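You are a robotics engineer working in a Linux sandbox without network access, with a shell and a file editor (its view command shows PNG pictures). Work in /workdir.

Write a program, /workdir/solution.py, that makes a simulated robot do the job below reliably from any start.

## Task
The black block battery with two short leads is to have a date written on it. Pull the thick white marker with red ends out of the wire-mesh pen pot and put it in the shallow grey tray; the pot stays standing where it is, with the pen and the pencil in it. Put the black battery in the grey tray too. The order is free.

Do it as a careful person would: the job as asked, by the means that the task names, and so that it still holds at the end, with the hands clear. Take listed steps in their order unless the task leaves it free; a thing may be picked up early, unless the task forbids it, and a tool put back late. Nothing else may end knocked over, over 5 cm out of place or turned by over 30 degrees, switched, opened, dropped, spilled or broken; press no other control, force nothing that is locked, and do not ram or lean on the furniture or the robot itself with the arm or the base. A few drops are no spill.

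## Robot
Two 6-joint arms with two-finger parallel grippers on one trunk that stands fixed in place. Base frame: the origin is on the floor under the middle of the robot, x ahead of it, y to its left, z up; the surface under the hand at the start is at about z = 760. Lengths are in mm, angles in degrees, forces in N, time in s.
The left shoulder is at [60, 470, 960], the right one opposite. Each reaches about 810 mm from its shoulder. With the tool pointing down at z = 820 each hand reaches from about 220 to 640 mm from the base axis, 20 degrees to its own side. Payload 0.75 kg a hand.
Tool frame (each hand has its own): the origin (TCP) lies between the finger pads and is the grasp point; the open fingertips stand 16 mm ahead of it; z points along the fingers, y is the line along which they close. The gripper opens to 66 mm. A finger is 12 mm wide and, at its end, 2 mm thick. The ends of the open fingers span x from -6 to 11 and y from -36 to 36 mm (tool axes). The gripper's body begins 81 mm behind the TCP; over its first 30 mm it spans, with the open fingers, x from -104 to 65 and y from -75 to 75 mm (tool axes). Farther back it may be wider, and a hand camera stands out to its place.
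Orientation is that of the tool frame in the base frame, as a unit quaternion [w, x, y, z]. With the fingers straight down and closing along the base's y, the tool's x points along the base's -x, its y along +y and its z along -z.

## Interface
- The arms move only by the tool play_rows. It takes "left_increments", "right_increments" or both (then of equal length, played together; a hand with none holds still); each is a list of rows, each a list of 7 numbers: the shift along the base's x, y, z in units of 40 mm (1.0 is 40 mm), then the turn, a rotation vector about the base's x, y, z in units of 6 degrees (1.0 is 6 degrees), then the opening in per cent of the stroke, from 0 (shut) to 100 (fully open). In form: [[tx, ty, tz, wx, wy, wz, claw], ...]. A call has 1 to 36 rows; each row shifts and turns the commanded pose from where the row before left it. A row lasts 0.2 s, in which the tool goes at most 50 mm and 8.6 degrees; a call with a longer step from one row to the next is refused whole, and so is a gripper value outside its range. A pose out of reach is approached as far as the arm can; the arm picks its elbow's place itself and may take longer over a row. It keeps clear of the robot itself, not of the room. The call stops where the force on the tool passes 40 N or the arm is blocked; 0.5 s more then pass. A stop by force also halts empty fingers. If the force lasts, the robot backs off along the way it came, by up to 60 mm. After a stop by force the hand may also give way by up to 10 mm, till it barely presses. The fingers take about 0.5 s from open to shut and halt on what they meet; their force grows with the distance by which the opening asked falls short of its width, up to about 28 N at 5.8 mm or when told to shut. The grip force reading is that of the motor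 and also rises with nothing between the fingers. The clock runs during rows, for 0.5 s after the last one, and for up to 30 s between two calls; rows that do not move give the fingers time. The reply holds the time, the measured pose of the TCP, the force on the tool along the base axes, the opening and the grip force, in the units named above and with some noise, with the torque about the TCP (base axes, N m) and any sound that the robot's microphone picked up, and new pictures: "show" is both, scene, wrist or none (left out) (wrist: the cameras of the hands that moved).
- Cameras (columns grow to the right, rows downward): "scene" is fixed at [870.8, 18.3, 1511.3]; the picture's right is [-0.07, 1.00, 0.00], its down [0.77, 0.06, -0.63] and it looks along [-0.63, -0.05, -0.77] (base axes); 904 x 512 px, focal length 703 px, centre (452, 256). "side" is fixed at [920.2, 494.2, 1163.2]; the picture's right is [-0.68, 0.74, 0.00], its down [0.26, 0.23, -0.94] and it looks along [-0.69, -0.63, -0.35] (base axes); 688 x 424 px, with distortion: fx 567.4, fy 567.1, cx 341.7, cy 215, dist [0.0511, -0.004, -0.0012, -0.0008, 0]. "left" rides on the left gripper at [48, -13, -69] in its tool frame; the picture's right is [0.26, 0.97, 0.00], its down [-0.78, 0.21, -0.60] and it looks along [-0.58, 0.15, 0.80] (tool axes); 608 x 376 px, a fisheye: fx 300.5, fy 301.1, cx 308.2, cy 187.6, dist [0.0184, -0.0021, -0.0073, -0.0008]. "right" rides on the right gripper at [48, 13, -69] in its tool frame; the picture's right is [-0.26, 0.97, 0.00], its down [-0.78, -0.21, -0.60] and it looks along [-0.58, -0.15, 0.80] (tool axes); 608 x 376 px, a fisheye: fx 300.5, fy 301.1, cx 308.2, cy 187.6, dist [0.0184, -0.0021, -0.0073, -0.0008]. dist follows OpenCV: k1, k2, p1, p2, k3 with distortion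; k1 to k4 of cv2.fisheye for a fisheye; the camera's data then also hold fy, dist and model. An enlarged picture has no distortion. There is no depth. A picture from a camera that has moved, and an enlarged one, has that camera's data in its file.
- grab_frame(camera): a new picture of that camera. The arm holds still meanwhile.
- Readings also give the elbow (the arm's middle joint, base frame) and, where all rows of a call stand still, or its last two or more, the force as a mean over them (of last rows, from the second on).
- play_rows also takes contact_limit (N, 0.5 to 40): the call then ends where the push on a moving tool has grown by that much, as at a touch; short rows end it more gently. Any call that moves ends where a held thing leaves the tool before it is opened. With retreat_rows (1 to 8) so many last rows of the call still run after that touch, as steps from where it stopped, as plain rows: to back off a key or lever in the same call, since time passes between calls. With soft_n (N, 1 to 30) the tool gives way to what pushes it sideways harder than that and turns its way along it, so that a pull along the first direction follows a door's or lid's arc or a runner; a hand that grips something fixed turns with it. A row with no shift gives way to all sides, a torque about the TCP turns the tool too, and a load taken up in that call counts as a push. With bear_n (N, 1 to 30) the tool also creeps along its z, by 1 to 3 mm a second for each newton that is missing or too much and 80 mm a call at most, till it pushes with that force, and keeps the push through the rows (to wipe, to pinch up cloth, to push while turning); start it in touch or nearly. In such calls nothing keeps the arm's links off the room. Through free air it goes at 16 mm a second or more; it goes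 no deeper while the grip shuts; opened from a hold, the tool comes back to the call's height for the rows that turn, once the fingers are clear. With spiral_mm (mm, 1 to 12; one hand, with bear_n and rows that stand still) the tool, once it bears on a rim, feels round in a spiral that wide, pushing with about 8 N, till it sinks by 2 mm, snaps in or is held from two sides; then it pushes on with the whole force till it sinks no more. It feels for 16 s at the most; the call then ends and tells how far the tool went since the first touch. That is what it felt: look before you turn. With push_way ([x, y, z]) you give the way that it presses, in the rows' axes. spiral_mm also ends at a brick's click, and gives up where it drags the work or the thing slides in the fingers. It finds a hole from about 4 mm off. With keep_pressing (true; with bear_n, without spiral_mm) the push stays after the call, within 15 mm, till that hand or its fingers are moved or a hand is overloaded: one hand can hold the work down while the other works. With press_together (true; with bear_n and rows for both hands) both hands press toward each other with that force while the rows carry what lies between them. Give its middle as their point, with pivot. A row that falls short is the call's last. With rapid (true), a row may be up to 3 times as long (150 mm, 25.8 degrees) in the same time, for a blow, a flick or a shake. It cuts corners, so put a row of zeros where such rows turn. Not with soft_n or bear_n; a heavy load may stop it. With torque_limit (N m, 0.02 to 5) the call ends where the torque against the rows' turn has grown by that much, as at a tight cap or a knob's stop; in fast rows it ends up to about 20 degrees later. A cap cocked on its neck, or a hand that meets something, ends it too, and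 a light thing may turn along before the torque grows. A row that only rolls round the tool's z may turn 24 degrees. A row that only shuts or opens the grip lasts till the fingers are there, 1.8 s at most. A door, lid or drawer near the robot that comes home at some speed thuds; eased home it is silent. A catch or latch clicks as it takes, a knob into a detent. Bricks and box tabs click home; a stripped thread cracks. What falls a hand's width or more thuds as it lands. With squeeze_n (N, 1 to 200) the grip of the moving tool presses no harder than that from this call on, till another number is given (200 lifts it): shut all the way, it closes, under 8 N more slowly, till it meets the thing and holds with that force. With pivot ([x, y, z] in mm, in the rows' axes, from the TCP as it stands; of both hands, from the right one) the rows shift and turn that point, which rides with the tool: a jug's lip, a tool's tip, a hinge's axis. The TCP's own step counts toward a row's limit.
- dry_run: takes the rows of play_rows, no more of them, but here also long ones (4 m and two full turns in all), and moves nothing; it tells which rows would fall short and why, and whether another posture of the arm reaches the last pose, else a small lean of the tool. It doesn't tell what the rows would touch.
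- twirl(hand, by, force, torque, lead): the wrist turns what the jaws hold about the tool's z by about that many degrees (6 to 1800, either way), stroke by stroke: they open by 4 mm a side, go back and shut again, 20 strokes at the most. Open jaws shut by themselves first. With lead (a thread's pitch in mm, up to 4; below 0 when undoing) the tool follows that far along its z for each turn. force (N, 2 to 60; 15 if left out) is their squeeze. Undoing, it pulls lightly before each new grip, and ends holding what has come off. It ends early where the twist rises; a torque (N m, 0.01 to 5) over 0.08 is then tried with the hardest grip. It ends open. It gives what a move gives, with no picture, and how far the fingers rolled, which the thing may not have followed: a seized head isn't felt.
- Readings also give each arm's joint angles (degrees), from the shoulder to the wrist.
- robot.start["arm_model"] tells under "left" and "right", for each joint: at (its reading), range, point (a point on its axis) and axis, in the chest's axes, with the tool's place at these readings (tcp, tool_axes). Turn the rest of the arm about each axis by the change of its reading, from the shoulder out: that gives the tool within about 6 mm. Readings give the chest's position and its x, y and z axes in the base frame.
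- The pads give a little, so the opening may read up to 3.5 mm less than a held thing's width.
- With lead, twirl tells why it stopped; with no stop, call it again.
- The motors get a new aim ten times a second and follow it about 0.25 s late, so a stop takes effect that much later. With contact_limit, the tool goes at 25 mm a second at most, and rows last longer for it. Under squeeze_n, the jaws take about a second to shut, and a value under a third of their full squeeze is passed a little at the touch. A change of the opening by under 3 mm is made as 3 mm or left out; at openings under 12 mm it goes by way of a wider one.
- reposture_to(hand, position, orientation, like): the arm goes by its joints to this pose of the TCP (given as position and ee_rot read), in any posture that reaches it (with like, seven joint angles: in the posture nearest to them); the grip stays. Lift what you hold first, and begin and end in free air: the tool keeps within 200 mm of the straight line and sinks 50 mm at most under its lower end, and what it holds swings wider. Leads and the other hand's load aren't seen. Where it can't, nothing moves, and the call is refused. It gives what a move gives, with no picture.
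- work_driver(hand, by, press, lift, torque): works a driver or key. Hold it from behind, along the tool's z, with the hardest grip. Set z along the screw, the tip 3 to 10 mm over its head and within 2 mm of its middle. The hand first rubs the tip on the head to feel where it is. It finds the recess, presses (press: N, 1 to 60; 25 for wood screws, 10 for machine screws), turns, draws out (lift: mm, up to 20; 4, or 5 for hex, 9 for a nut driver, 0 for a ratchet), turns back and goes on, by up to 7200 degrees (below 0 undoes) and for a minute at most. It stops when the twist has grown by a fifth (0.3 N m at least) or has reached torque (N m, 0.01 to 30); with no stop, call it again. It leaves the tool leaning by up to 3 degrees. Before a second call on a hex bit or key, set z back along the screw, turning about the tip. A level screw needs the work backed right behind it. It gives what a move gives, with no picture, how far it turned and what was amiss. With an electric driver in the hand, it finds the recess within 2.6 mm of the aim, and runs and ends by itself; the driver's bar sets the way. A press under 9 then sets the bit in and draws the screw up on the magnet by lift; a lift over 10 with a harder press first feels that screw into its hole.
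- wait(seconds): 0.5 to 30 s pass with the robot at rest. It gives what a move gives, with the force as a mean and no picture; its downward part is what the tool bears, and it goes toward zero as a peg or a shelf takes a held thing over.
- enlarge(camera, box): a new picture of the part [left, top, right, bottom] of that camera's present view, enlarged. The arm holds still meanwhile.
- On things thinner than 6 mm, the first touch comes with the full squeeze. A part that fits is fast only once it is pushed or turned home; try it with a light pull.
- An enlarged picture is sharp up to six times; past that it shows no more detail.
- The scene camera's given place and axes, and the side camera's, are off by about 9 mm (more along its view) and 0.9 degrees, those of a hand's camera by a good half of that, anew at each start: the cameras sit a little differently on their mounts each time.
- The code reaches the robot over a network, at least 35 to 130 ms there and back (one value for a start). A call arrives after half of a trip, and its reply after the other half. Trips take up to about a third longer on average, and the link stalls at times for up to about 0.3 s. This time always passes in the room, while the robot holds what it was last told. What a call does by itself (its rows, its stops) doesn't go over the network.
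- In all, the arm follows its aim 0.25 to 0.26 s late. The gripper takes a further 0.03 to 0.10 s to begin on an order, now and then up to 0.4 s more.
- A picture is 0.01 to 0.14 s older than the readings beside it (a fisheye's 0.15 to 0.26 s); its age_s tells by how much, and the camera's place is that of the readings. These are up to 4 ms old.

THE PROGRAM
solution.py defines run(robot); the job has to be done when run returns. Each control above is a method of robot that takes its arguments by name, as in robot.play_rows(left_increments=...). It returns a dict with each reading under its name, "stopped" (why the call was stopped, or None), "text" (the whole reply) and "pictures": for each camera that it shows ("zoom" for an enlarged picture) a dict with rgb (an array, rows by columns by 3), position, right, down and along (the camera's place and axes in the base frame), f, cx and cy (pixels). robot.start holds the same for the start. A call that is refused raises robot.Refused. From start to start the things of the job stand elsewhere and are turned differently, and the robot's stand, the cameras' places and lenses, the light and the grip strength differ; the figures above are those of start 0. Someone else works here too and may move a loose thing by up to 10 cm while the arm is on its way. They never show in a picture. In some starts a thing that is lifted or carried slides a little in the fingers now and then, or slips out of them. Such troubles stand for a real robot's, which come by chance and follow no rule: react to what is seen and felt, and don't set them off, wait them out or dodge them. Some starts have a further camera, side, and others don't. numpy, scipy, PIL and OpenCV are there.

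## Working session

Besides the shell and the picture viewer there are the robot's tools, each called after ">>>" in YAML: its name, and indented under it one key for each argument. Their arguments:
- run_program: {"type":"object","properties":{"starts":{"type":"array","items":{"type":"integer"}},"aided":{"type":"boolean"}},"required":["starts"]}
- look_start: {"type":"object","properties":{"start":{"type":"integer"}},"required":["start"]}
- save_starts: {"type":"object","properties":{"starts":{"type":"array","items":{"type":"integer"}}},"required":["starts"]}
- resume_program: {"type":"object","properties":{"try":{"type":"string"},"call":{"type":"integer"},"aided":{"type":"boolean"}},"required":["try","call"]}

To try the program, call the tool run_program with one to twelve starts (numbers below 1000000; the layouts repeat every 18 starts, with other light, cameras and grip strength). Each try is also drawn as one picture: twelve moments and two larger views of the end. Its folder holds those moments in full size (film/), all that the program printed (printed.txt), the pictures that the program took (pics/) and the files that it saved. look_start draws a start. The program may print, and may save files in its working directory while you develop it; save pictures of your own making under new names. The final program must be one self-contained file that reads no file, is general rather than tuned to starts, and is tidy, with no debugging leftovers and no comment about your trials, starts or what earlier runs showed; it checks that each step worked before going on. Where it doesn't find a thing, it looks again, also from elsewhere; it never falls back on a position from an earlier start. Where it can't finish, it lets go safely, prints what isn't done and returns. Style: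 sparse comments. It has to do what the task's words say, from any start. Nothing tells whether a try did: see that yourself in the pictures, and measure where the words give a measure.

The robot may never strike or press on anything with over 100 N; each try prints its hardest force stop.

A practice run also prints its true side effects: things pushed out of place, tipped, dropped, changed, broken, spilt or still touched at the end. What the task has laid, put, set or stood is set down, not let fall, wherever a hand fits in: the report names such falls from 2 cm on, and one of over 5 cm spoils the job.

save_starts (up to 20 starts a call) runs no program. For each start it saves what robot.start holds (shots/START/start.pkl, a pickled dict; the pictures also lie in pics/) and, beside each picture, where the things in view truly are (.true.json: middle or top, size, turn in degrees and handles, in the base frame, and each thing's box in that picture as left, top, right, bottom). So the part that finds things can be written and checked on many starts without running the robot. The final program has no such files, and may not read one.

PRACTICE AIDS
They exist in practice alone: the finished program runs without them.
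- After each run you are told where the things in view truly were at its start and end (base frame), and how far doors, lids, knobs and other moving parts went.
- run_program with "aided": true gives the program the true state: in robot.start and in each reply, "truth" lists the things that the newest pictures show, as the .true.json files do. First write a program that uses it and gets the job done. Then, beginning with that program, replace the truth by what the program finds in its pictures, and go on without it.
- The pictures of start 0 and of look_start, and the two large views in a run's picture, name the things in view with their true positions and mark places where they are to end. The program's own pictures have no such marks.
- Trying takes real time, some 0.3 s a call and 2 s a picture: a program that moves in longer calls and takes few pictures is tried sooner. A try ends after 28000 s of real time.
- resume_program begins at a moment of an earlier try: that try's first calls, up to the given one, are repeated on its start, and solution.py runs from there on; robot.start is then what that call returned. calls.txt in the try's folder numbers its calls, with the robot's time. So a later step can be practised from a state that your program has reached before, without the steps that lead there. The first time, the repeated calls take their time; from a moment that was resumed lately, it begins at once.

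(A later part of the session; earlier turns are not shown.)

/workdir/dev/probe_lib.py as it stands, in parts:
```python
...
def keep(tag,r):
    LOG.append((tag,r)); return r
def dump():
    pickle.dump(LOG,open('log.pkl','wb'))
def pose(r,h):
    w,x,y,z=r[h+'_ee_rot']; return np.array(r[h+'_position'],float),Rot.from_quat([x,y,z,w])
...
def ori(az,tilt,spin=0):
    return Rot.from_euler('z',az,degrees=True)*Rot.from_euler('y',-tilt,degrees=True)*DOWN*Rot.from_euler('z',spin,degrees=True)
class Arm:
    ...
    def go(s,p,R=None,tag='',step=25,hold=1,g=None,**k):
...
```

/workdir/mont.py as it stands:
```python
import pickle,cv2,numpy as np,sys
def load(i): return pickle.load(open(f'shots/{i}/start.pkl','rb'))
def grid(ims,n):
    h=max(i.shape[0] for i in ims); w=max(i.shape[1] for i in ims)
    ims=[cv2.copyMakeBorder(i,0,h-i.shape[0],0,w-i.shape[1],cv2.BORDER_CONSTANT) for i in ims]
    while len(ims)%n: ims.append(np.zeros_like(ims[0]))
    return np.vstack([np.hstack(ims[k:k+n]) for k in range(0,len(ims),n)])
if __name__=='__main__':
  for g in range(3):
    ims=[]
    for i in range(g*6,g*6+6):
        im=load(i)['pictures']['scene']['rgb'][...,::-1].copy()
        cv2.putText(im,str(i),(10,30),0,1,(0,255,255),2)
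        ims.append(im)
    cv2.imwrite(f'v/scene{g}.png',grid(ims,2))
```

```bash
cd /workdir; ls runs/003_start0 runs/003_start0/*/; cut -c1-330 runs/003_start0/printed.txt; head -20 runs/003_start0/calls.txt | cut -c1-200
```

```text
runs/003_start0:
calls.txt
film
film.png
log.pkl
pics
printed.txt
solution.py

runs/003_start0/film/:
00_0s.png
01_11s.png
02_16s.png
03_22s.png
04_24s.png
05_26s.png
06_31s.png
07_43s.png
08_48s.png
09_52s.png
10_53s.png
11_55s.png

runs/003_start0/pics/:
000_left.json
000_left.png
000_right.json
000_right.png
000_scene.json
000_scene.png
000_side.json
000_side.png
001_zoom.json
001_zoom.png
002_zoom.json
002_zoom.png
003_zoom.json
003_zoom.png
004_zoom.json
004_zoom.png
005_zoom.json
005_zoom.png
030_right.json
030_right.png
030_scene.json
030_scene.png
031_right.json
031_right.png
031_scene.json
031_scene.png
032_right.json
032_right.png
032_scene.json
032_scene.png
033_right.json
033_right.png
033_scene.json
033_scene.png
050_right.json
050_right.png
051_zoom.json
051_zoom.png
055_left.json
055_left.png
055_scene.json
055_scene.png
056_left.json
056_left.png
056_scene.json
056_scene.png
057_left.json
057_left.png
057_scene.json
057_scene.png
058_left.json
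058_left.png
058_scene.json
058_scene.png
059_left.json
059_left.png
059_scene.json
059_scene.png
060_zoom.json
060_zoom.png
061_side.json
061_side.png
['Refused', 'start']
zero t 1.6 cmd [ 385.3 -161.4  981.6] err [ 0.   0.1 -0.1] [0. 0. 0.] F [1.8, 2.5, 1.7] j [43.5, 19.1, 0.0, 79.1, 0.0, 82.6, 43.2] w 66.1 None
zero t 2.6 cmd [ 385.3 -161.4  981.6] err [ 0.   0.1 -0.1] [ 0.1  0.  -0. ] F [1.7, 1.2, 1.3] j [43.5, 19.1, 0.0, 79.1, 0.0, 82.6, 43.2] w 66.1 None
dz t 3.6 cmd [ 385.3 -161.4  979.6] err [0.4 0.5 1.5] [ 0.1 -0.1  0. ] F [6.1, 5.7, 5.2] j [43.5, 19.1, 0.0, 79.2, 0.0, 82.3, 43.2] w 66.1 None
dz t 4.6 cmd [ 385.3 -161.4  977.6] err [0.7 0.4 2.3] [ 0.1 -0.1  0. ] F [5.6, 6.2, 5.2] j [43.5, 19.1, 0.0, 79.5, 0.0, 82.0, 43.2] w 66.1 None
dz t 5.6 cmd [ 385.3 -161.4  975.6] err [0.1 0.  1.2] [ 0.1 -0.1  0. ] F [1.2, 1.7, 2.2] j [43.5, 19.1, 0.0, 80.0, 0.0, 81.5, 43.2] w 66.1 None
dz t 6.6 cmd [ 385.3 -161.4  973.6] err [0.5 0.4 2.9] [ 0.2 -0.1 -0. ] F [4.5, 5.3, 5.1] j [43.5, 19.1, 0.0, 80.1, 0.0, 81.3, 43.2] w 66.1 None
dz t 7.6 cmd [ 385.3 -161.4  971.6] err [0.2 0.3 3.2] [ 0.2 -0.1 -0. ] F [4.0, 3.3, 5.4] j [43.5, 19.1, 0.0, 80.4, 0.0, 81.0, 43.2] w 66.1 None
uz t 8.6 cmd [ 385.3 -161.4  973.6] err [0.2 0.3 1.1] [ 0.2 -0.1 -0. ] F [-1.3, -1.9, -0.9] j [43.5, 19.1, 0.0, 80.4, 0.0, 80.9, 43.2] w 66.1 None
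uz t 9.6 cmd [ 385.3 -161.4  975.6] err [-0.2  0.  -0.8] [ 0.1 -0.1  0. ] F [-5.8, -4.2, -4.1] j [43.5, 19.1, 0.0, 80.4, 0.0, 81.1, 43.2] w 66.1 None
uz t 10.6 cmd [ 385.3 -161.4  977.6] err [-0.7 -0.7 -2.2] [-0.   0.1 -0. ] F [-6.9, -6.6, -6.4] j [43.5, 19.1, 0.0, 80.3, 0.0, 81.4, 43.2] w 66.1 None
uz t 11.6 cmd [ 385.3 -161.4  979.6] err [-0.4 -0.3 -2.5] [ 0.1  0.  -0. ] F [-8.4, -7.4, -6.7] j [43.5, 19.1, 0.0, 80.0, 0.0, 81.7, 43.2] w 66.1 None
uz t 12.6 cmd [ 385.3 -161.4  981.6] err [-0.9 -0.8 -3.9] [-0.1  0.2 -0. ] F [-6.8, -6.6, -7.0] j [43.5, 19.1, 0.0, 79.9, 0.0, 82.0, 43.2] w 66.1 None
dx t 13.6 cmd [ 387.3 -161.4  981.6] err [-1.4 -0.3 -1.5] [0.1 0.  0.1] F [-10.3, -8.2, -5.8] j [43.4, 19.1, 0.0, 79.4, 0.0, 82.3, 43.1] w 66.1 None
dx t 14.6 cmd [ 389.3 -161.4  981.6] err [-1.9  0.3  1.3] [ 0.2 -0.1  0.1] F [-11.7, -9.7, -5.7] j [43.3, 19.1, 0.0, 78.8, 0.0, 82.5, 43.0] w 66.1 None
dx t 15.6 cmd [ 391.3 -161.4  981.6] err [-1.1 -0.3  3.4] [ 0.5 -0.3 -0. ] F [-13.6, -10.9, -5.7] j [43.0, 19.2, 0.0, 78.3, 0.0, 82.7, 42.8] w 66.1 None
dx t 16.6 cmd [ 393.3 -161.4  981.6] err [-1.8  0.2  3.6] [ 0.5 -0.3 -0. ] F [-13.0, -11.0, -4.8] j [42.9, 19.5, 0.0, 77.9, 0.0, 82.8, 42.7] w 66.1 None
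dy t 17.6 cmd [ 393.3 -163.4  981.6] err [-0.8  1.2  3.5] [ 0.5 -0.3 -0. ] F [-3.8, -0.9, 1.0] j [42.8, 19.5, 0.0, 77.8, 0.0, 82.9, 42.5] w 66.1 None
dy t 18.6 cmd [ 393.3 -165.4  981.6] err [0.3 1.5 2.7] [ 0.3 -0.2 -0. ] F [5.8, 5.0, 4.9] j [42.5, 19.5, 0.0, 78.0, 0.0, 82.9, 42.3] w 66.1 None
dy t 19.6 cmd [ 393.3 -167.4  981.6] err [0.4 0.7 0.6] [ 0.1  0.  -0. ] F [5.8, 6.8, 6.2] j [42.3, 19.5, 0.0, 78.4, 0.0, 82.8, 42.0] w 66.1 None
dy t 20.6 cmd [ 393.3 -169.4  981.6] err [ 0.3  1.3 -1.5] [-0.   0.2 -0. ] F [7.2, 7.9, 4.2] j [42.1, 19.5, 0.0, 78.8, 0.0, 82.7, 41.8] w 66.1 None
a t 22.4 cmd [ 480. -230.  960.] err [-3.  -0.4  2.7] [ 0.1  0.  -0.1] F [-15.5, -8.7, -3.8] j [29.9, 25.7, 0.0, 72.3, 0.1, 82.0, 29.9] w 66.1 None
b t 24.1 cmd [ 502. -193.  880.] err [-3.6 -3.3  3. ] [-0.1  0.   0. ] F [-15.0, -11.0, 0.1] j [32.0, 37.1, 0.0, 68.5, 0.0, 74.5, 45.0] w 66.1 None
c t 25.3 cmd [ 502. -193.  830.] err [ 0.2 -0.1  7.1] [ 0.3 -0.6 -0.1] F [3.3, 1.0, 5.7] j [32.1, 40.7, 0.0, 71.1, 0.0, 67.5, 45.1] w 66.1 None
time: 25.3
left_position: [366.1, 202.2, 1032.2]
left_ee_rot: [-0.003, 0.001, 1.0, 0.003]
left_force: [1.8, -0.1, 0.0]
left_wrist_torque: [0.06, 0.01, 0.02]
left_gripper_width: 66.1
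left_finger_force: 0.0
left_joint angles: [41.2, 9.7, 0.0, 83.0, 0.0, 87.9, 41.0]
left_elbow: [142.0, 397.9, 1246.0]
right_position: [502.2, -193.1, 837.1]
right_ee_rot: [0.005, 0.114, 0.993, 0.003]
right_force: [3.3, 1.0, 5.7]
right_wrist_torque: [-0.16, 0.48, 0.0]
right_gripper_width: 66.1
right_finger_force: 0.1
right_joint angles: [32.1, 40.7, 0.0, 71.1, 0.0, 67.5, 45.1]
right_elbow: [264.1, -342.1, 1148.9]
right joints allow a turn about the tool's z of: [130.0, -220.0]
chest position: [0.1, -0.3, 960.1]
chest axes: [[1.0, 0.0, 0.0], [0.0, 1.0, 0.0], [0.0, 0.0, 1.0]]
dict_keys(['stopped', 'text', 'time', 'left_position', 'left_ee_rot', 'left_force', 'left_wrist_torque', 'left_gripper_width', 'left_finger_force', 'left_joint angles', 'left_elbow', 'right_position', 'right_ee_rot', 'right_force', 'right_wrist_torque', 'right_gripper_width', 'right_finger_force', 'right_joint angles', 'right_el
d t 26.3 cmd [ 502. -193.  810.] err [-0.5 -0.5  6.4] [ 0.3 -0.6 -0.1] F [4.4, 2.5, 4.9] j [32.1, 42.4, 0.0, 72.3, -0.1, 64.8, 45.1] w 66.1 None
down t 27.4 cmd [ 502. -193.  807.] err [-1.2 -0.9  6.1] [ 0.2 -0.5  0. ] F [0.4, 0.0, 5.0] j [32.1, 42.6, 0.0, 72.6, -0.1, 64.3, 45.1] w 66.1 None
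down t 28.4 cmd [ 502. -193.  804.] err [-0.8 -0.7  6.4] [ 0.3 -0.6  0. ] F [1.2, 0.2, 4.8] j [32.1, 42.9, 0.0, 72.6, -0.1, 63.9, 45.1] w 66.1 None
down t 29.4 cmd [ 502. -193.  801.] err [-0.9 -0.4  4.8] [ 0.2 -0.5  0. ] F [0.9, -0.9, 4.9] j [32.1, 43.4, 0.0, 72.6, -0.1, 63.5, 45.1] w 66.1 None
down t 30.4 cmd [ 502. -193.  798.] err [-1.2 -0.6  5.6] [ 0.2 -0.6  0. ] F [3.9, 2.3, 5.4] j [32.1, 43.5, 0.0, 73.0, -0.1, 63.0, 45.1] w 66.1 None
down t 31.4 cmd [ 502. -193.  795.] err [-1.2 -0.5  6. ] [ 0.3 -0.6  0. ] F [3.4, 2.2, 5.4] j [32.1, 43.7, 0.0, 73.0, -0.1, 62.7, 45.1] w 66.1 None
down t 32.4 cmd [ 502. -193.  792.] err [-0.9 -0.4  5.5] [ 0.3 -0.6  0. ] F [3.5, 1.6, 5.1] j [32.1, 44.1, 0.0, 73.1, -0.1, 62.3, 45.1] w 66.1 None
down t 33.4 cmd [ 502. -193.  789.] err [-0.9 -0.3  5.9] [ 0.3 -0.6  0. ] F [1.2, 0.1, 5.5] j [32.1, 44.3, 0.0, 73.1, -0.1, 62.0, 45.1] w 66.1 None
down t 34.4 cmd [ 502. -193.  786.] err [-0.9 -0.4  5.7] [ 0.2 -0.6  0. ] F [2.4, 0.0, 5.3] j [32.1, 44.7, 0.0, 73.1, -0.1, 61.6, 45.1] w 66.1 None
down t 35.4 cmd [ 502. -193.  783.] err [-0.9 -0.1  6.2] [ 0.3 -0.6  0. ] F [2.7, 1.7, 5.5] j [32.1, 45.0, 0.0, 73.2, -0.1, 61.3, 45.1] w 66.1 None
down t 36.4 cmd [ 502. -193.  780.] err [-1.3 -0.7  5.3] [ 0.2 -0.6  0. ] F [3.0, 2.4, 5.1] j [32.1, 45.2, 0.0, 73.5, -0.1, 60.8, 45.1] w 66.1 None
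down t 37.4 cmd [ 502. -193.  777.] err [-1.4 -0.5  5.4] [ 0.3 -0.6  0. ] F [0.3, 0.8, 4.4] j [32.1, 45.5, 0.0, 73.5, -0.1, 60.4, 45.1] w 66.1 None
down t 38.4 cmd [ 502. -193.  774.] err [-1.5 -0.7  5.7] [ 0.3 -0.6  0. ] F [-0.4, 1.4, 5.1] j [32.1, 45.8, 0.0, 73.5, -0.1, 60.1, 45.1] w 66.1 None
down t 39.4 cmd [ 502. -193.  771.] err [-1.3 -0.3  6.2] [ 0.3 -0.6  0. ] F [2.4, 0.9, 4.7] j [32.1, 46.1, 0.0, 73.6, -0.1, 59.8, 45.1] w 66.1 None
down t 40.4 cmd [ 502. -193.  768.] err [-1.2 -0.4  8.9] [ 0.3 -0.7 -0.1] F [0.8, 0.2, 10.9] j [32.1, 46.1, 0.0, 73.6, -0.1, 59.7, 45.2] w 66.1 None
up t 42.6 cmd [ 502. -193.  900.] err [ -4.   -2.7 -18.4] [-1.1  1.5 -0.1] F [-2.0, -0.9, -7.9] j [32.1, 38.5, 0.0, 66.3, -0.1, 77.1, 45.2] w 66.1 None
away t 45.2 cmd [ 400. -350. 1000.] err [ 1.2  2.3 -2.8] [ 0.1  0.5 -0.1] F [14.0, 5.9, 0.7] j [19.6, 2.0, 0.0, 99.7, 0.2, 78.7, 32.6] w 66.1 None
m0 t 47.8 cmd [374.1  86.6 986.4] err [-1.   1.7  1.9] [-0.4  0.5  0.5] F [-13.6, 17.6, -7.4] j [50.4, 28.2, 0.0, 63.4, 0.6, 88.5, 0.1] w 66.1 None
m1 t 50.1 cmd [374.1  86.6 966.4] err [  0.3   0.3 -11.9] [ 1.2  1.6 -0.2] F [11.2, -13.5, -0.6] j [50.3, 8.8, 0.0, 108.1, 1.8, 25.1, -1.8] w 66.1 None
m2 t 51.6 cmd [380.2  79.1 923.8] err [-3.8  4.2 20.5] [18.2 15.3 -0.4] F [9.4, -9.1, -1.3] j [50.4, 8.5, 0.0, 118.1, 18.3, 2.4, -18.4] w 66.1 None
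m3 t 53.0 cmd [410.8  41.7 910.9] err [-7.4  6.9 27.6] [17.4 14.7 -0.9] F [-10.2, 10.1, 1.1] j [50.4, 15.9, 0.0, 109.0, 21.6, 3.0, -21.9] w 66.1 None
m4 t 54.2 cmd [441.4   4.4 897.9] err [-7.1  6.8 26.4] [17.4 14.7 -0.8] F [-10.9, 11.6, 0.4] j [50.4, 24.9, 0.0, 97.3, 10.6, 5.7, -10.8] w 66.1 None
{'stopped': None, 'text': 'left hand would fall short: row 2 (row 2: joint 2 at its end (1 is at the shoulder); short by 181.0 mm and 0.0 degrees; no clear posture reaches the last pose from here)', 'left hand would fall short': 'row 2 (row 2: joint 2 at its end (1 is at the shoulder); short by 181.0 mm and 0.0 degrees; no clear
1 0.1 s enlarge
2 0.2 s enlarge
3 0.3 s enlarge
4 0.4 s enlarge
5 0.5 s enlarge
6 1.6 s play_rows
7 2.6 s play_rows
8 3.6 s play_rows
9 4.6 s play_rows
10 5.6 s play_rows
11 6.6 s play_rows
12 7.6 s play_rows
13 8.6 s play_rows
14 9.6 s play_rows
15 10.6 s play_rows
16 11.6 s play_rows
17 12.6 s play_rows
18 13.6 s play_rows
19 14.6 s play_rows
20 15.6 s play_rows
```

View /workdir/runs/003_start0/film.png

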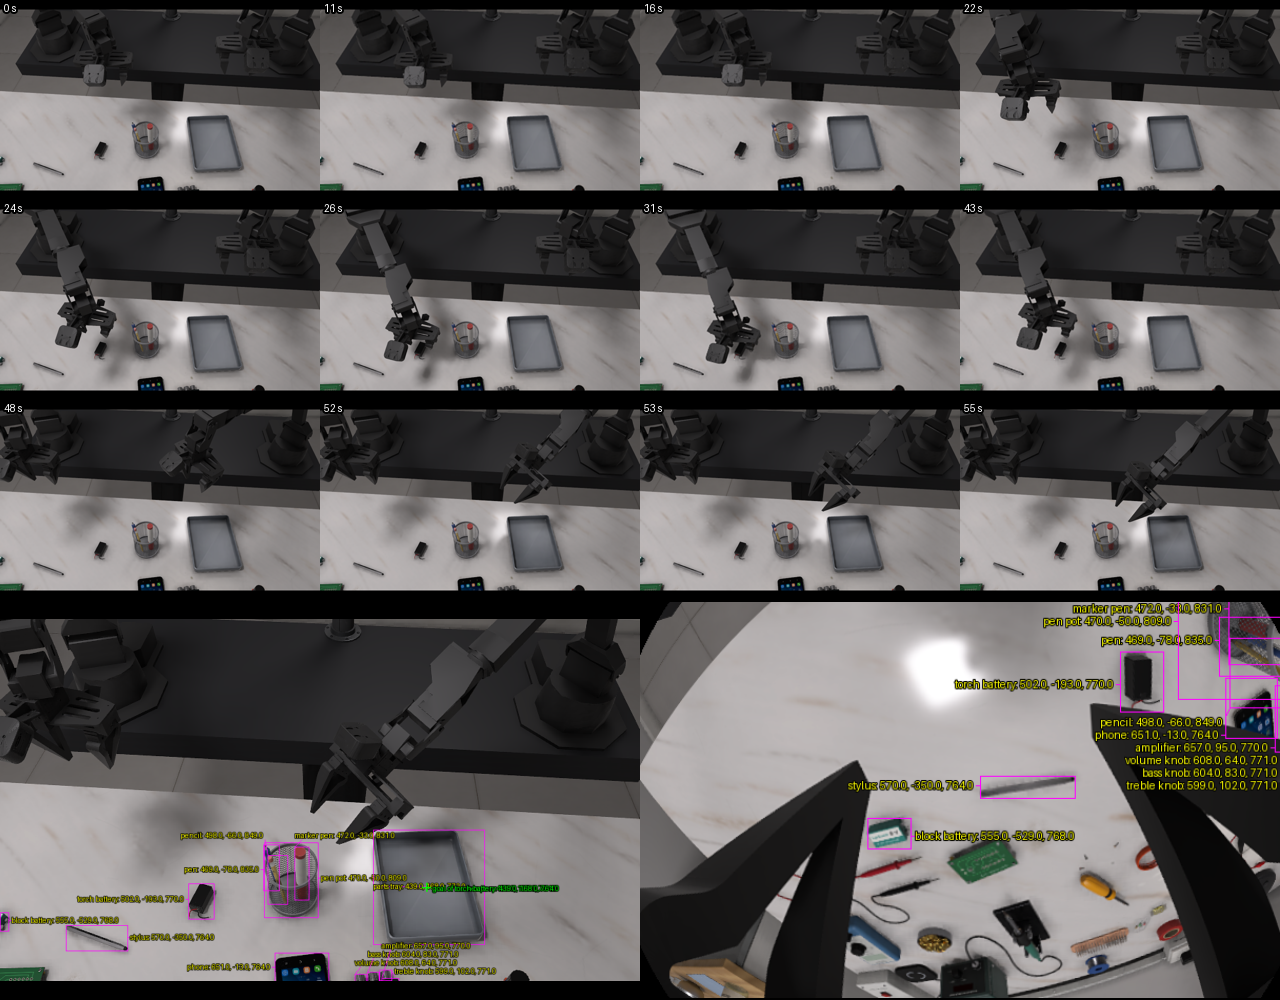

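```bash
cd /workdir; cat > g.py <<'E'
import sys,cv2,numpy as np
from mont import grid
out,n,w=sys.argv[1],int(sys.argv[2]),int(sys.argv[3])
ims=[]
for f in sys.argv[4:]:
    im=cv2.imread(f); s=w/max(im.shape[1],im.shape[0]*1.3); im=cv2.resize(im,None,fx=s,fy=s,interpolation=cv2.INTER_AREA)
    cv2.putText(im,f.split('/')[-1][:-4],(4,16),0,.5,(0,255,255),1); ims.append(im)
cv2.imwrite(out,grid(ims,n))
E
cd runs/003_start0/pics; cat 001_zoom.json 005_zoom.json 060_zoom.json; python3 -c "
import cv2,glob
for f in sorted(glob.glob('*zoom.png')): print(f,cv2.imread(f).shape)"; cd /workdir; P=runs/003_start0/pics; python3 g.py v/a.png 3 620 $P/00[1-5]_zoom.png $P/051_zoom.png $P/03[0-3]_right.png $P/050_right.png $P/05[5-9]_left.png $P/060_zoom.png $P/061_side.png; tail -1 runs/003_start0/printed.txt | cut -c1-1200
```

```text
{"position": [870.8, 18.3, 1511.3], "right": [-0.0738, 0.9973, 0.0], "down": [0.7718, 0.0571, -0.6333], "along": [-0.6316, -0.0467, -0.7739], "f": 6002.0, "cx": 1834.4, "cy": -972.8, "age_s": 0.074}{"position": [338.6, -147.4, 1051.4], "right": [0.2537, 0.9672, -0.0111], "down": [0.7816, -0.1982, 0.5915], "along": [0.5699, -0.1587, -0.8062], "f": 426.0, "cx": 266.3, "cy": 374.4, "age_s": 0.223}{"position": [372.7, 68.9, 929.9], "right": [0.6584, 0.7232, -0.2087], "down": [0.1683, 0.1288, 0.9773], "along": [0.7335, -0.6786, -0.0369], "f": 710.7, "cx": 298.2, "cy": 469.9, "age_s": 0.228}001_zoom.png (512, 904, 3)
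002_zoom.png (512, 904, 3)
003_zoom.png (420, 688, 3)
004_zoom.png (420, 688, 3)
005_zoom.png (608, 608, 3)
051_zoom.png (420, 688, 3)
060_zoom.png (608, 608, 3)
{'stopped': None, 'text': 'left hand would fall short: row 2 (row 2: joint 2 at its end (1 is at the shoulder); short by 181.0 mm and 0.0 degrees; no clear posture reaches the last pose from here)', 'left hand would fall short': 'row 2 (row 2: joint 2 at its end (1 is at the shoulder); short by 181.0 mm and 0.0 degrees; no clear posture reaches the last pose from here)', 'truth': [{'name': 'marker pen', 'centre': [472.0, -33.0, 831.0], 'size': [135.0, 20.0, 18.0], 'yaw': 17.0, 'tilt': 90, 'foot_top_z': [764.0, 899.0]}, {'name': 'parts tray', 'top': [439.0, 168.0, 764.0], 'size': [194.0, 144.0], 'yaw': 7.0}, {'name': 'torch battery', 'centre': [502.0, -193.0, 770.0], 'size': [58.0, 41.0, 20.0], 'yaw': -13.0, 'tilt': 0, 'foot_top_z': [760.0, 780.0]}, {'name': 'pencil', 'centre': [498.0, -66.0, 849.0], 'size': [172.0, 8.0, 8.0], 'yaw': 151.0, 'tilt': 96, 'foot_top_z': [763.0, 935.0]}, {'name': 'pen', 'centre': [469.0, -78.0, 835.0], 'size': [142.0, 12.0, 10.0], 'yaw': 92.0, 'tilt': 97, 'foot_top_z': [763.0, 906.0]}, {'name': 'pen pot', 'centre': [470.0, -50.0, 809.0], 'size': [80.0, 80.0, 98.0], 'yaw': -90.0, 'tilt': 0, 'foot_top_z': [760.0, 858.0]}, {'name': 'parts tray', 'centre': [
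```

View /workdir/v/a.png

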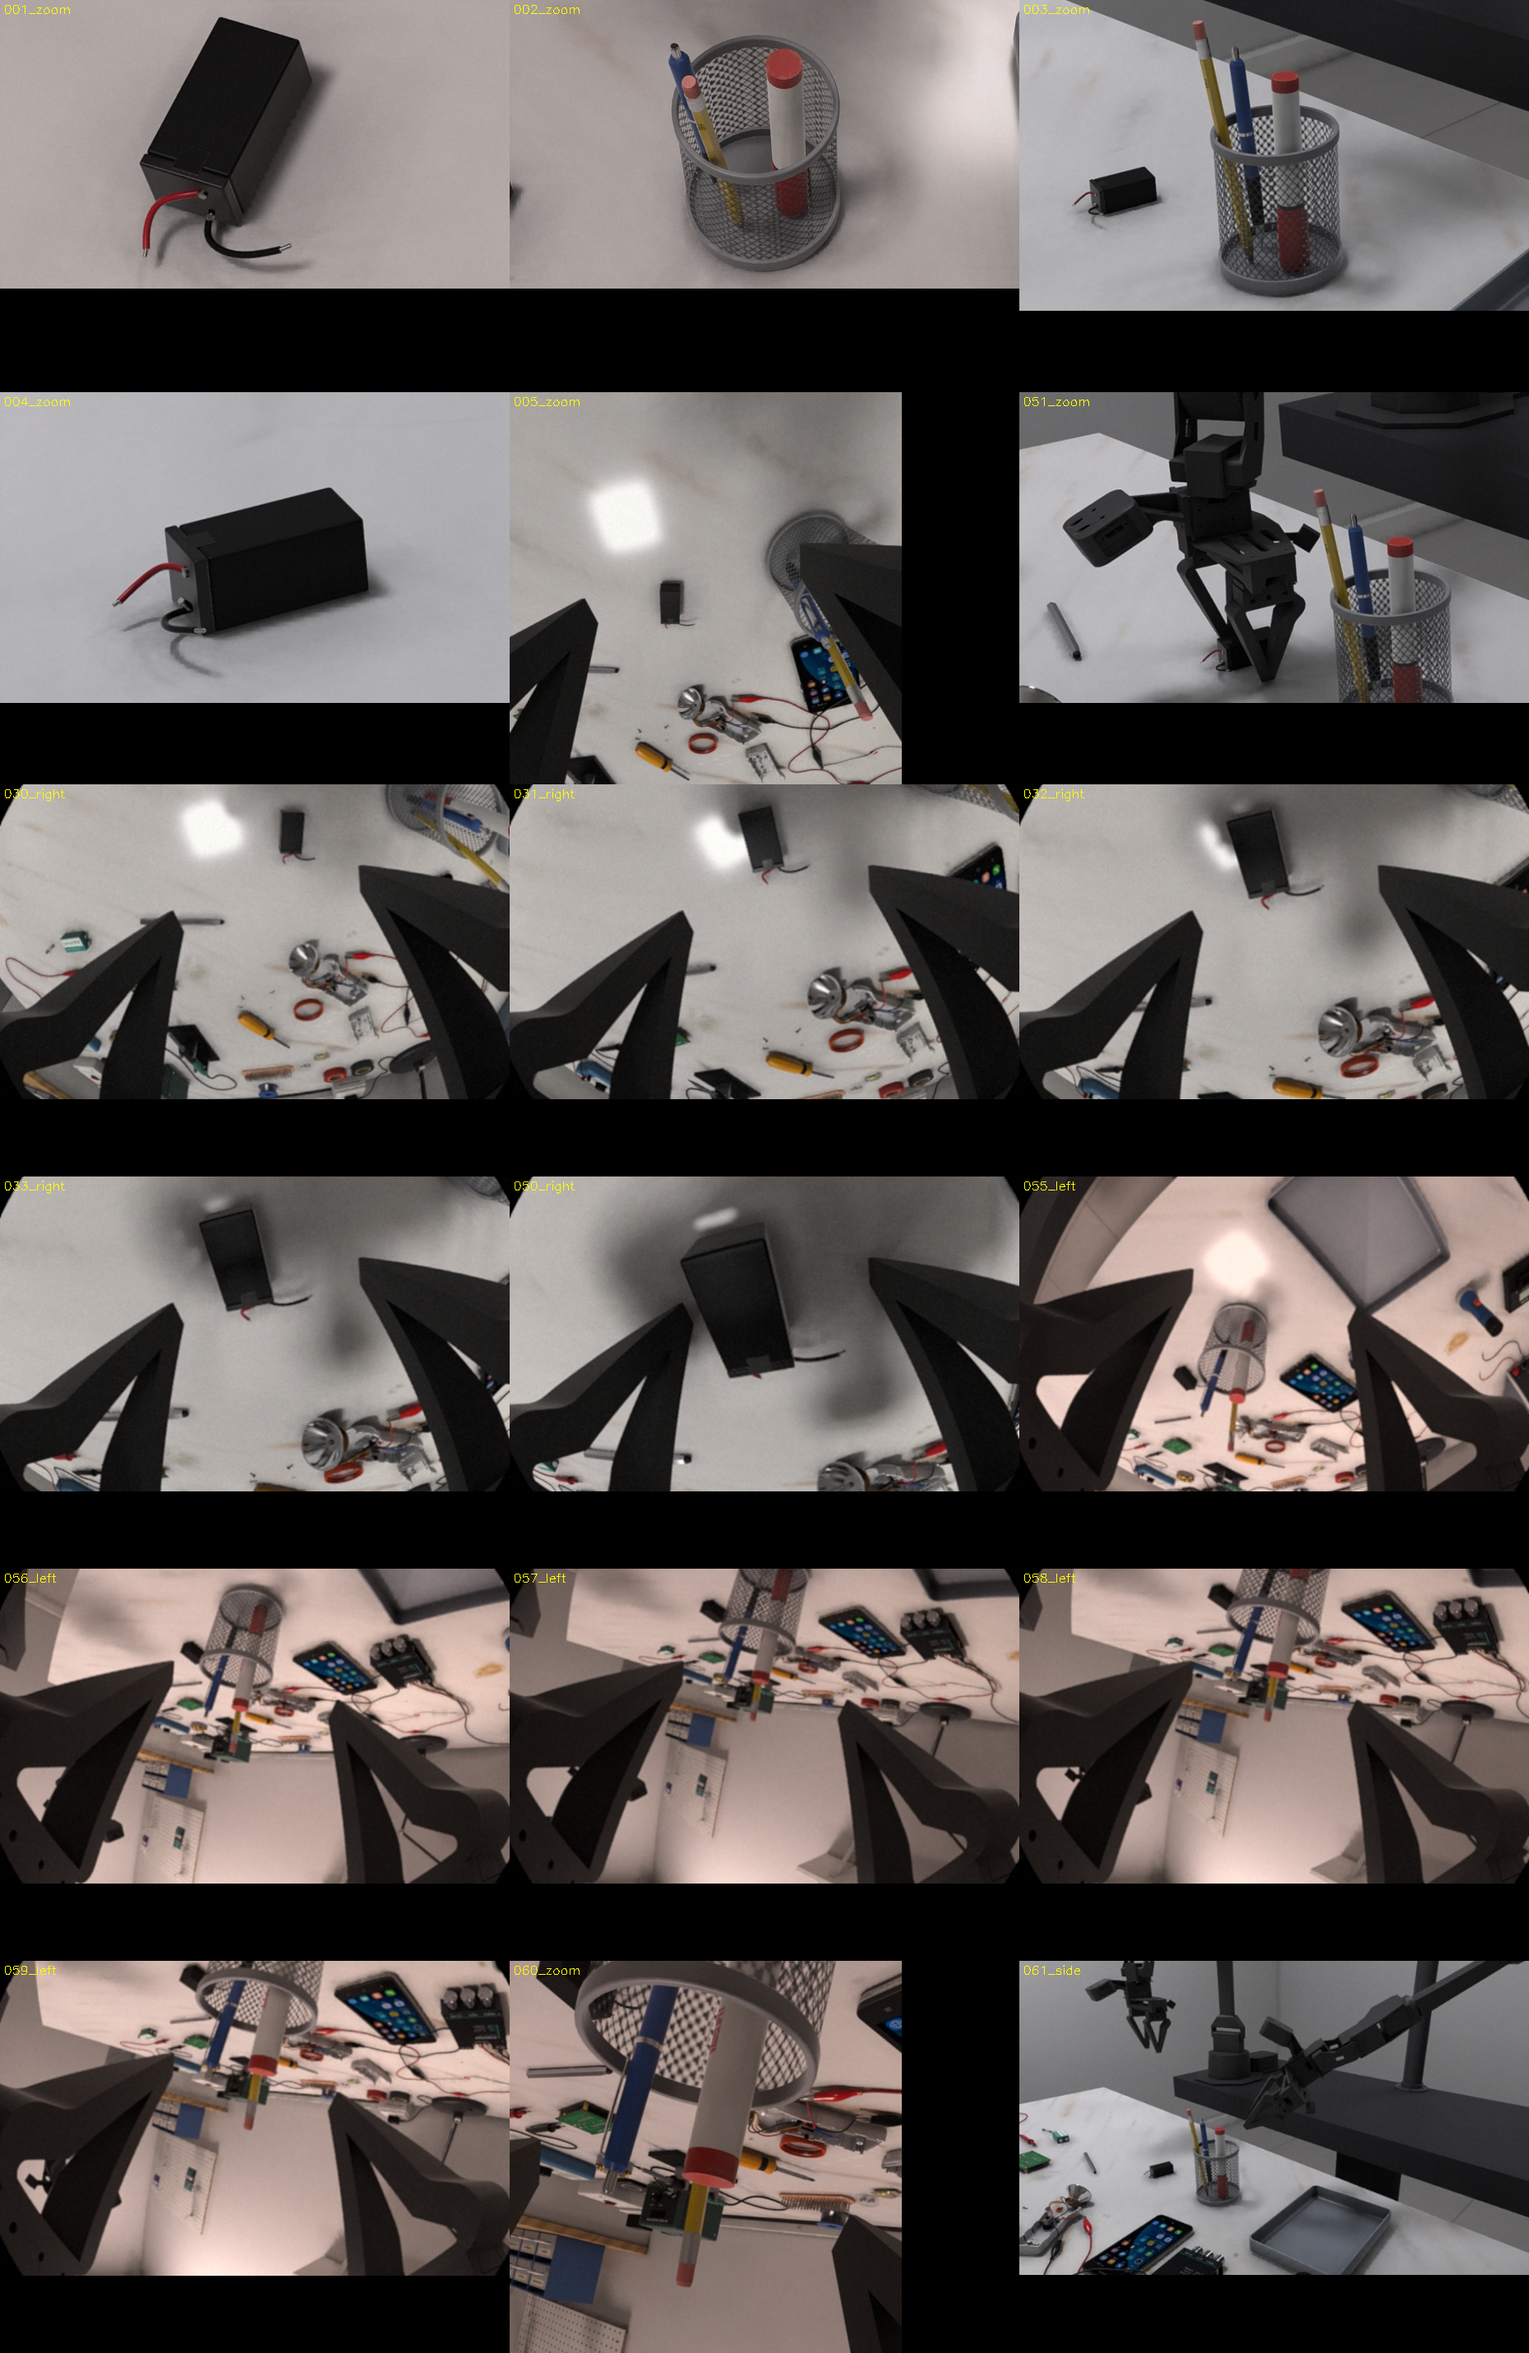

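```bash
cd /workdir; cat > dev/p2.py <<'E'
def proj(p,X):
    d=np.array(X)-p['position'];z=d@p['along'];return np.array([p['cx']+p['f']*(d@p['right'])/z,p['cy']+p['f']*(d@p['down'])/z])
def zoom(robot,cam,X,rad,tag):
    p=robot.start['pictures'][cam];c=proj(p,X);r=rad*p['f']/np.linalg.norm(np.array(X)-p['position']);h,w=p['rgb'].shape[:2]
    return keep(tag,robot.enlarge(camera=cam,box=[int(max(0,c[0]-r)),int(max(0,c[1]-r)),int(min(w,c[0]+r)),int(min(h,c[1]+r))]))
def settle(A,p,R,tag,n=3,**k):
    r=A.go(p,R,tag=tag)
    for i in range(n):
        q,Q=pose(r,A.h)
        r=A.go(A.p+(p-q),R*Q.inv()*A.R,tag=tag+'c',**(k if i==n-1 else {}))
        print('     left',(pose(r,A.h)[0]-p).round(1),(pose(r,A.h)[1]*R.inv()).as_rotvec(degrees=True).round(1))
    return r
def run(robot):
    keep('start',robot.start)
    R=Arm(robot,'right');L=Arm(robot,'left')
    R.go([380,-500,1000],tag='away')
    P=np.array([480,200,990.]);C=robot.start['pictures']['side']['position']
    v=P+[0,0,70]-C;az=np.degrees(np.arctan2(v[1],v[0]))
    for k,(a,g) in enumerate([(az+90,100),(az+180,100),(az+180,30)]):
        L.g=g
        L.go(P,ori(a,0),tag='prof');L.go(P,tag='prof',show='wrist');zoom(robot,'side',P+[0,0,70],110,'profz')
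    L.g=100
    for p,a in [([400,200,960],0),([420,170,880],0),([420,170,880],-90),([500,170,900],-140),([400,170,900],60)]:
        L.go(p,ori(a,0),tag='tray',show='wrist')
    m=np.array([472,-33,885.]);az=-85;O=ori(az,75);z=O.apply([0,0,1])
    L.go(m-z*130+[0,0,60],ori(az,0),tag='m0')
    L.go(m-z*130+[0,0,40],ori(az,40),tag='m1')
    settle(L,m-z*120,O,'m2',show='wrist')
    settle(L,m-z*50,O,'m3',show='wrist')
    settle(L,m-z*4,O,'m4',show='wrist');zoom(robot,'side',m,90,'mz')
    r=L.go(L.p,g=0,tag='shut',hold=2,show='wrist');print(r['text']);zoom(robot,'side',m,90,'mz')
    for i in range(7):
        r=L.go(L.p+[0,0,20],tag='lift',step=10);print('    ',r['left_position'],r['left_finger_force'])
        if i%2: zoom(robot,'side',m,110,'lz')
    keep('held',robot.grab_frame(camera='left'))
    L.go([430,100,980],ori(-85,45),tag='t')
    L.go([390,165,900],ori(-85,0),tag='t')
    L.go([390,165,880],ori(7,-15),tag='t',show='both')
    L.go([390,165,800],ori(7,-15),tag='t',show='both')
    r=L.go([390,165,755],tag='touch',step=3,contact_limit=4,show='wrist');print(r['text']);zoom(robot,'side',[430,165,800],110,'pz')
    L.go(L.p,tag='stay');L.go(L.p,g=60,tag='open',hold=2,show='wrist');L.go(L.p+[0,0,150],tag='up',show='both')
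    dump()
E
cat dev/probe_lib.py dev/p2.py > solution.py
```

```text
(no output)
```

>>> run_program:
  starts: [0]
  aided: true

```text
start 0: the program ran to its end; ended at 93 s after 52 calls; force stops 0; side effects: none; picture: runs/004_start0/film.png
truly, at the start (base frame, mm): marker pen middle [472.0, -33.0, 831.0], turned 17.0 degrees; parts tray top [439.0, 168.0, 764.0], turned 7.0 degrees; torch battery middle [502.0, -193.0, 770.0], turned -13.0 degrees; pen middle [469.0, -78.0, 835.0], turned 92.0 degrees; pencil middle [498.0, -66.0, 849.0], turned 151.0 degrees; pen pot middle [470.0, -50.0, 809.0], turned -90.0 degrees; parts tray middle [439.0, 168.0, 772.0], turned 7.0 degrees; torch tail cap middle [620.0, 270.0, 844.0], turned -90.0 degrees; stylus middle [570.0, -350.0, 764.0], turned 75.0 degrees; torch reflector middle [661.0, -207.0, 777.0], turned -58.0 degrees; pocket torch middle [620.0, 270.0, 798.0], turned -90.0 degrees; treble knob middle [599.0, 102.0, 771.0], turned to 50.0 degrees (shut -135.0, open 135.0); black lamp wire middle [689.0, -187.0, 782.0]; red clip jaw middle [680.0, -128.0, 767.0], turned to -0.0 degrees (shut 0.0, open 14.0); red clip middle [679.0, -129.0, 764.0], turned 164.0 degrees; yellow lamp wire middle [695.0, -197.0, 779.0]
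truly, at the end (base frame, mm): marker pen middle [389.0, 174.0, 772.0], turned 120.0 degrees; parts tray top [439.0, 172.0, 764.0], turned 6.0 degrees; torch battery middle [502.0, -193.0, 770.0], turned -13.0 degrees; parts tray middle [439.0, 172.0, 772.0], turned 6.0 degrees; pencil middle [498.0, -66.0, 849.0], turned 151.0 degrees; pen pot middle [470.0, -50.0, 809.0], turned -90.0 degrees; pen middle [469.0, -78.0, 835.0], turned 92.0 degrees; treble knob middle [599.0, 102.0, 771.0], turned to 50.0 degrees (shut -135.0, open 135.0); bass knob middle [604.0, 83.0, 771.0], turned to -0.0 degrees (shut -135.0, open 135.0); volume knob middle [608.0, 64.0, 771.0], turned to 70.0 degrees (shut 0.0, open 270.0); torch tail cap middle [620.0, 270.0, 844.0], turned -90.0 degrees; pocket torch switch middle [605.0, 270.0, 802.0], slid to -0.0 (shut 0.0, open 6.0); block battery middle [555.0, -529.0, 768.0], turned 82.0 degrees; pocket torch middle [620.0, 270.0, 798.0], turned -90.0 degrees; amplifier middle [657.0, 95.0, 770.0], turned 103.0 degrees; glass fuse middle [556.0, -610.0, 763.0], turned -75.0 degrees
truly, parts that move: treble knob turns from -135 (shut) to 135 (open) degrees: 50 at the start, 50 to 50 on the way, 50 at the end; red clip jaw turns from 0 (shut) to 14 (open) degrees: -0 at the start, -0 to -0 on the way, -0 at the end; bass knob turns from -135 (shut) to 135 (open) degrees: -0 at the start, -0 to -0 on the way, -0 at the end; volume knob turns from 0 (shut) to 270 (open) degrees: 70 at the start, 70 to 70 on the way, 70 at the end; pocket torch switch slides from 0 (shut) to 6 (open) mm: -0 at the start, -0 to -0 on the way, -0 at the end
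4.8 cmd [ 487.1 -112.5 1065.8] err [-12.4  80.6 -52.3] [  48.2  -79.4 -102.4] F [0.6, -0.6, -9.2] j [37.8, 35.7, 0.0, 73.8, 86.7, 45.5, -101.4] w 15.4 None
     [474.7, -31.9, 1013.5] 28.2
t t 78.1 cmd [430. 100. 980.] err [ 19.9 -34.4  22.8] [ -3.7  -9.5 -59.7] F [3.2, -1.1, 1.7] j [31.8, 59.7, 0.0, 14.1, 47.6, 110.7, -101.2] w 15.4 None
t t 80.5 cmd [390. 165. 900.] err [ 18.4 -35.   27.4] [ -8.   34.9 -49.5] F [6.5, -4.6, 4.1] j [38.5, 58.8, 0.0, 25.9, 17.7, 125.7, -91.2] w 15.4 None
t t 84.5 cmd [390. 165. 880.] err [ 15.1 -34.4  14. ] [-45.   -7.9 -38.9] F [16.7, -10.0, -4.5] j [28.9, 31.5, 0.0, 86.2, 43.4, 71.2, -28.7] w 15.4 None
t t 86.1 cmd [390. 165. 800.] err [ 17.4 -35.2  32.9] [-45.4 -10.1 -39.3] F [3.7, -1.7, 5.0] j [28.9, 37.0, 0.0, 89.6, 46.9, 63.2, -37.1] w 15.4 None
touch t 88.9 cmd [390. 165. 755.] err [ 16.6 -36.2  51.8] [-45.7  -9.7 -38.1] F [1.3, -1.5, -2.0] j [28.9, 40.2, 0.0, 89.9, 48.8, 61.1, -39.1] w 15.1 stopped in row 11 (left hand): the force on the tool changed by as much as was asked; the commanded pose now lies on the row's line, as far along as the tool got
time: 88.9
left_position: [406.6, 128.8, 806.8]
left_ee_rot: [-0.058, 0.312, 0.883, -0.347]
left_force: [1.3, -1.5, -2.0]
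left_wrist_torque: [0.11, -0.28, 0.18]
left_gripper_width: 15.1
left_finger_force: 28.3
left_joint angles: [28.9, 40.2, 0.0, 89.9, 48.8, 61.1, -39.1]
left_elbow: [268.9, 354.1, 1151.0]
right_position: [378.7, -499.1, 1003.6]
right_ee_rot: [-0.005, -0.001, 1.0, 0.005]
right_force: [3.2, 0.2, 1.6]
right_wrist_torque: [0.01, 0.17, -0.05]
right_gripper_width: 66.1
right_finger_force: 0.0
right_joint angles: [-5.5, -5.8, 0.0, 107.6, 0.5, 79.0, -5.8]
right_elbow: [89.1, -473.0, 1264.0]
left joints allow a turn about the tool's z of: [130.0, -210.0]
chest position: [0.1, -0.3, 960.1]
chest axes: [[1.0, 0.0, 0.0], [0.0, 1.0, 0.0], [0.0, 0.0, 1.0]]
stopped in row 11 (left hand): the force on the tool changed by as much as was asked; the commanded pose now lies on the row's line, as far along as the tool got
stay t 90.0 cmd [390. 165. 755.] err [ 16.6 -36.2  51.9] [-45.7  -9.7 -38.2] F [1.4, -0.9, -2.2] j [28.9, 40.2, 0.0, 89.9, 48.8, 61.1, -39.1] w 14.8 None
open t 91.4 cmd [390. 165. 755.] err [ 16.1 -36.1  52.2] [-45.7  -9.6 -38.2] F [-1.5, -0.4, -2.8] j [28.9, 40.2, 0.0, 89.9, 48.8, 61.2, -39.1] w 39.8 None
up t 93.4 cmd [390. 165. 905.] err [ 18.4 -38.2  40.2] [-45.6  -8.2 -37.6] F [0.2, -0.6, -8.6] j [28.9, 28.0, 0.0, 81.8, 42.8, 76.5, -22.4] w 39.8 None
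```

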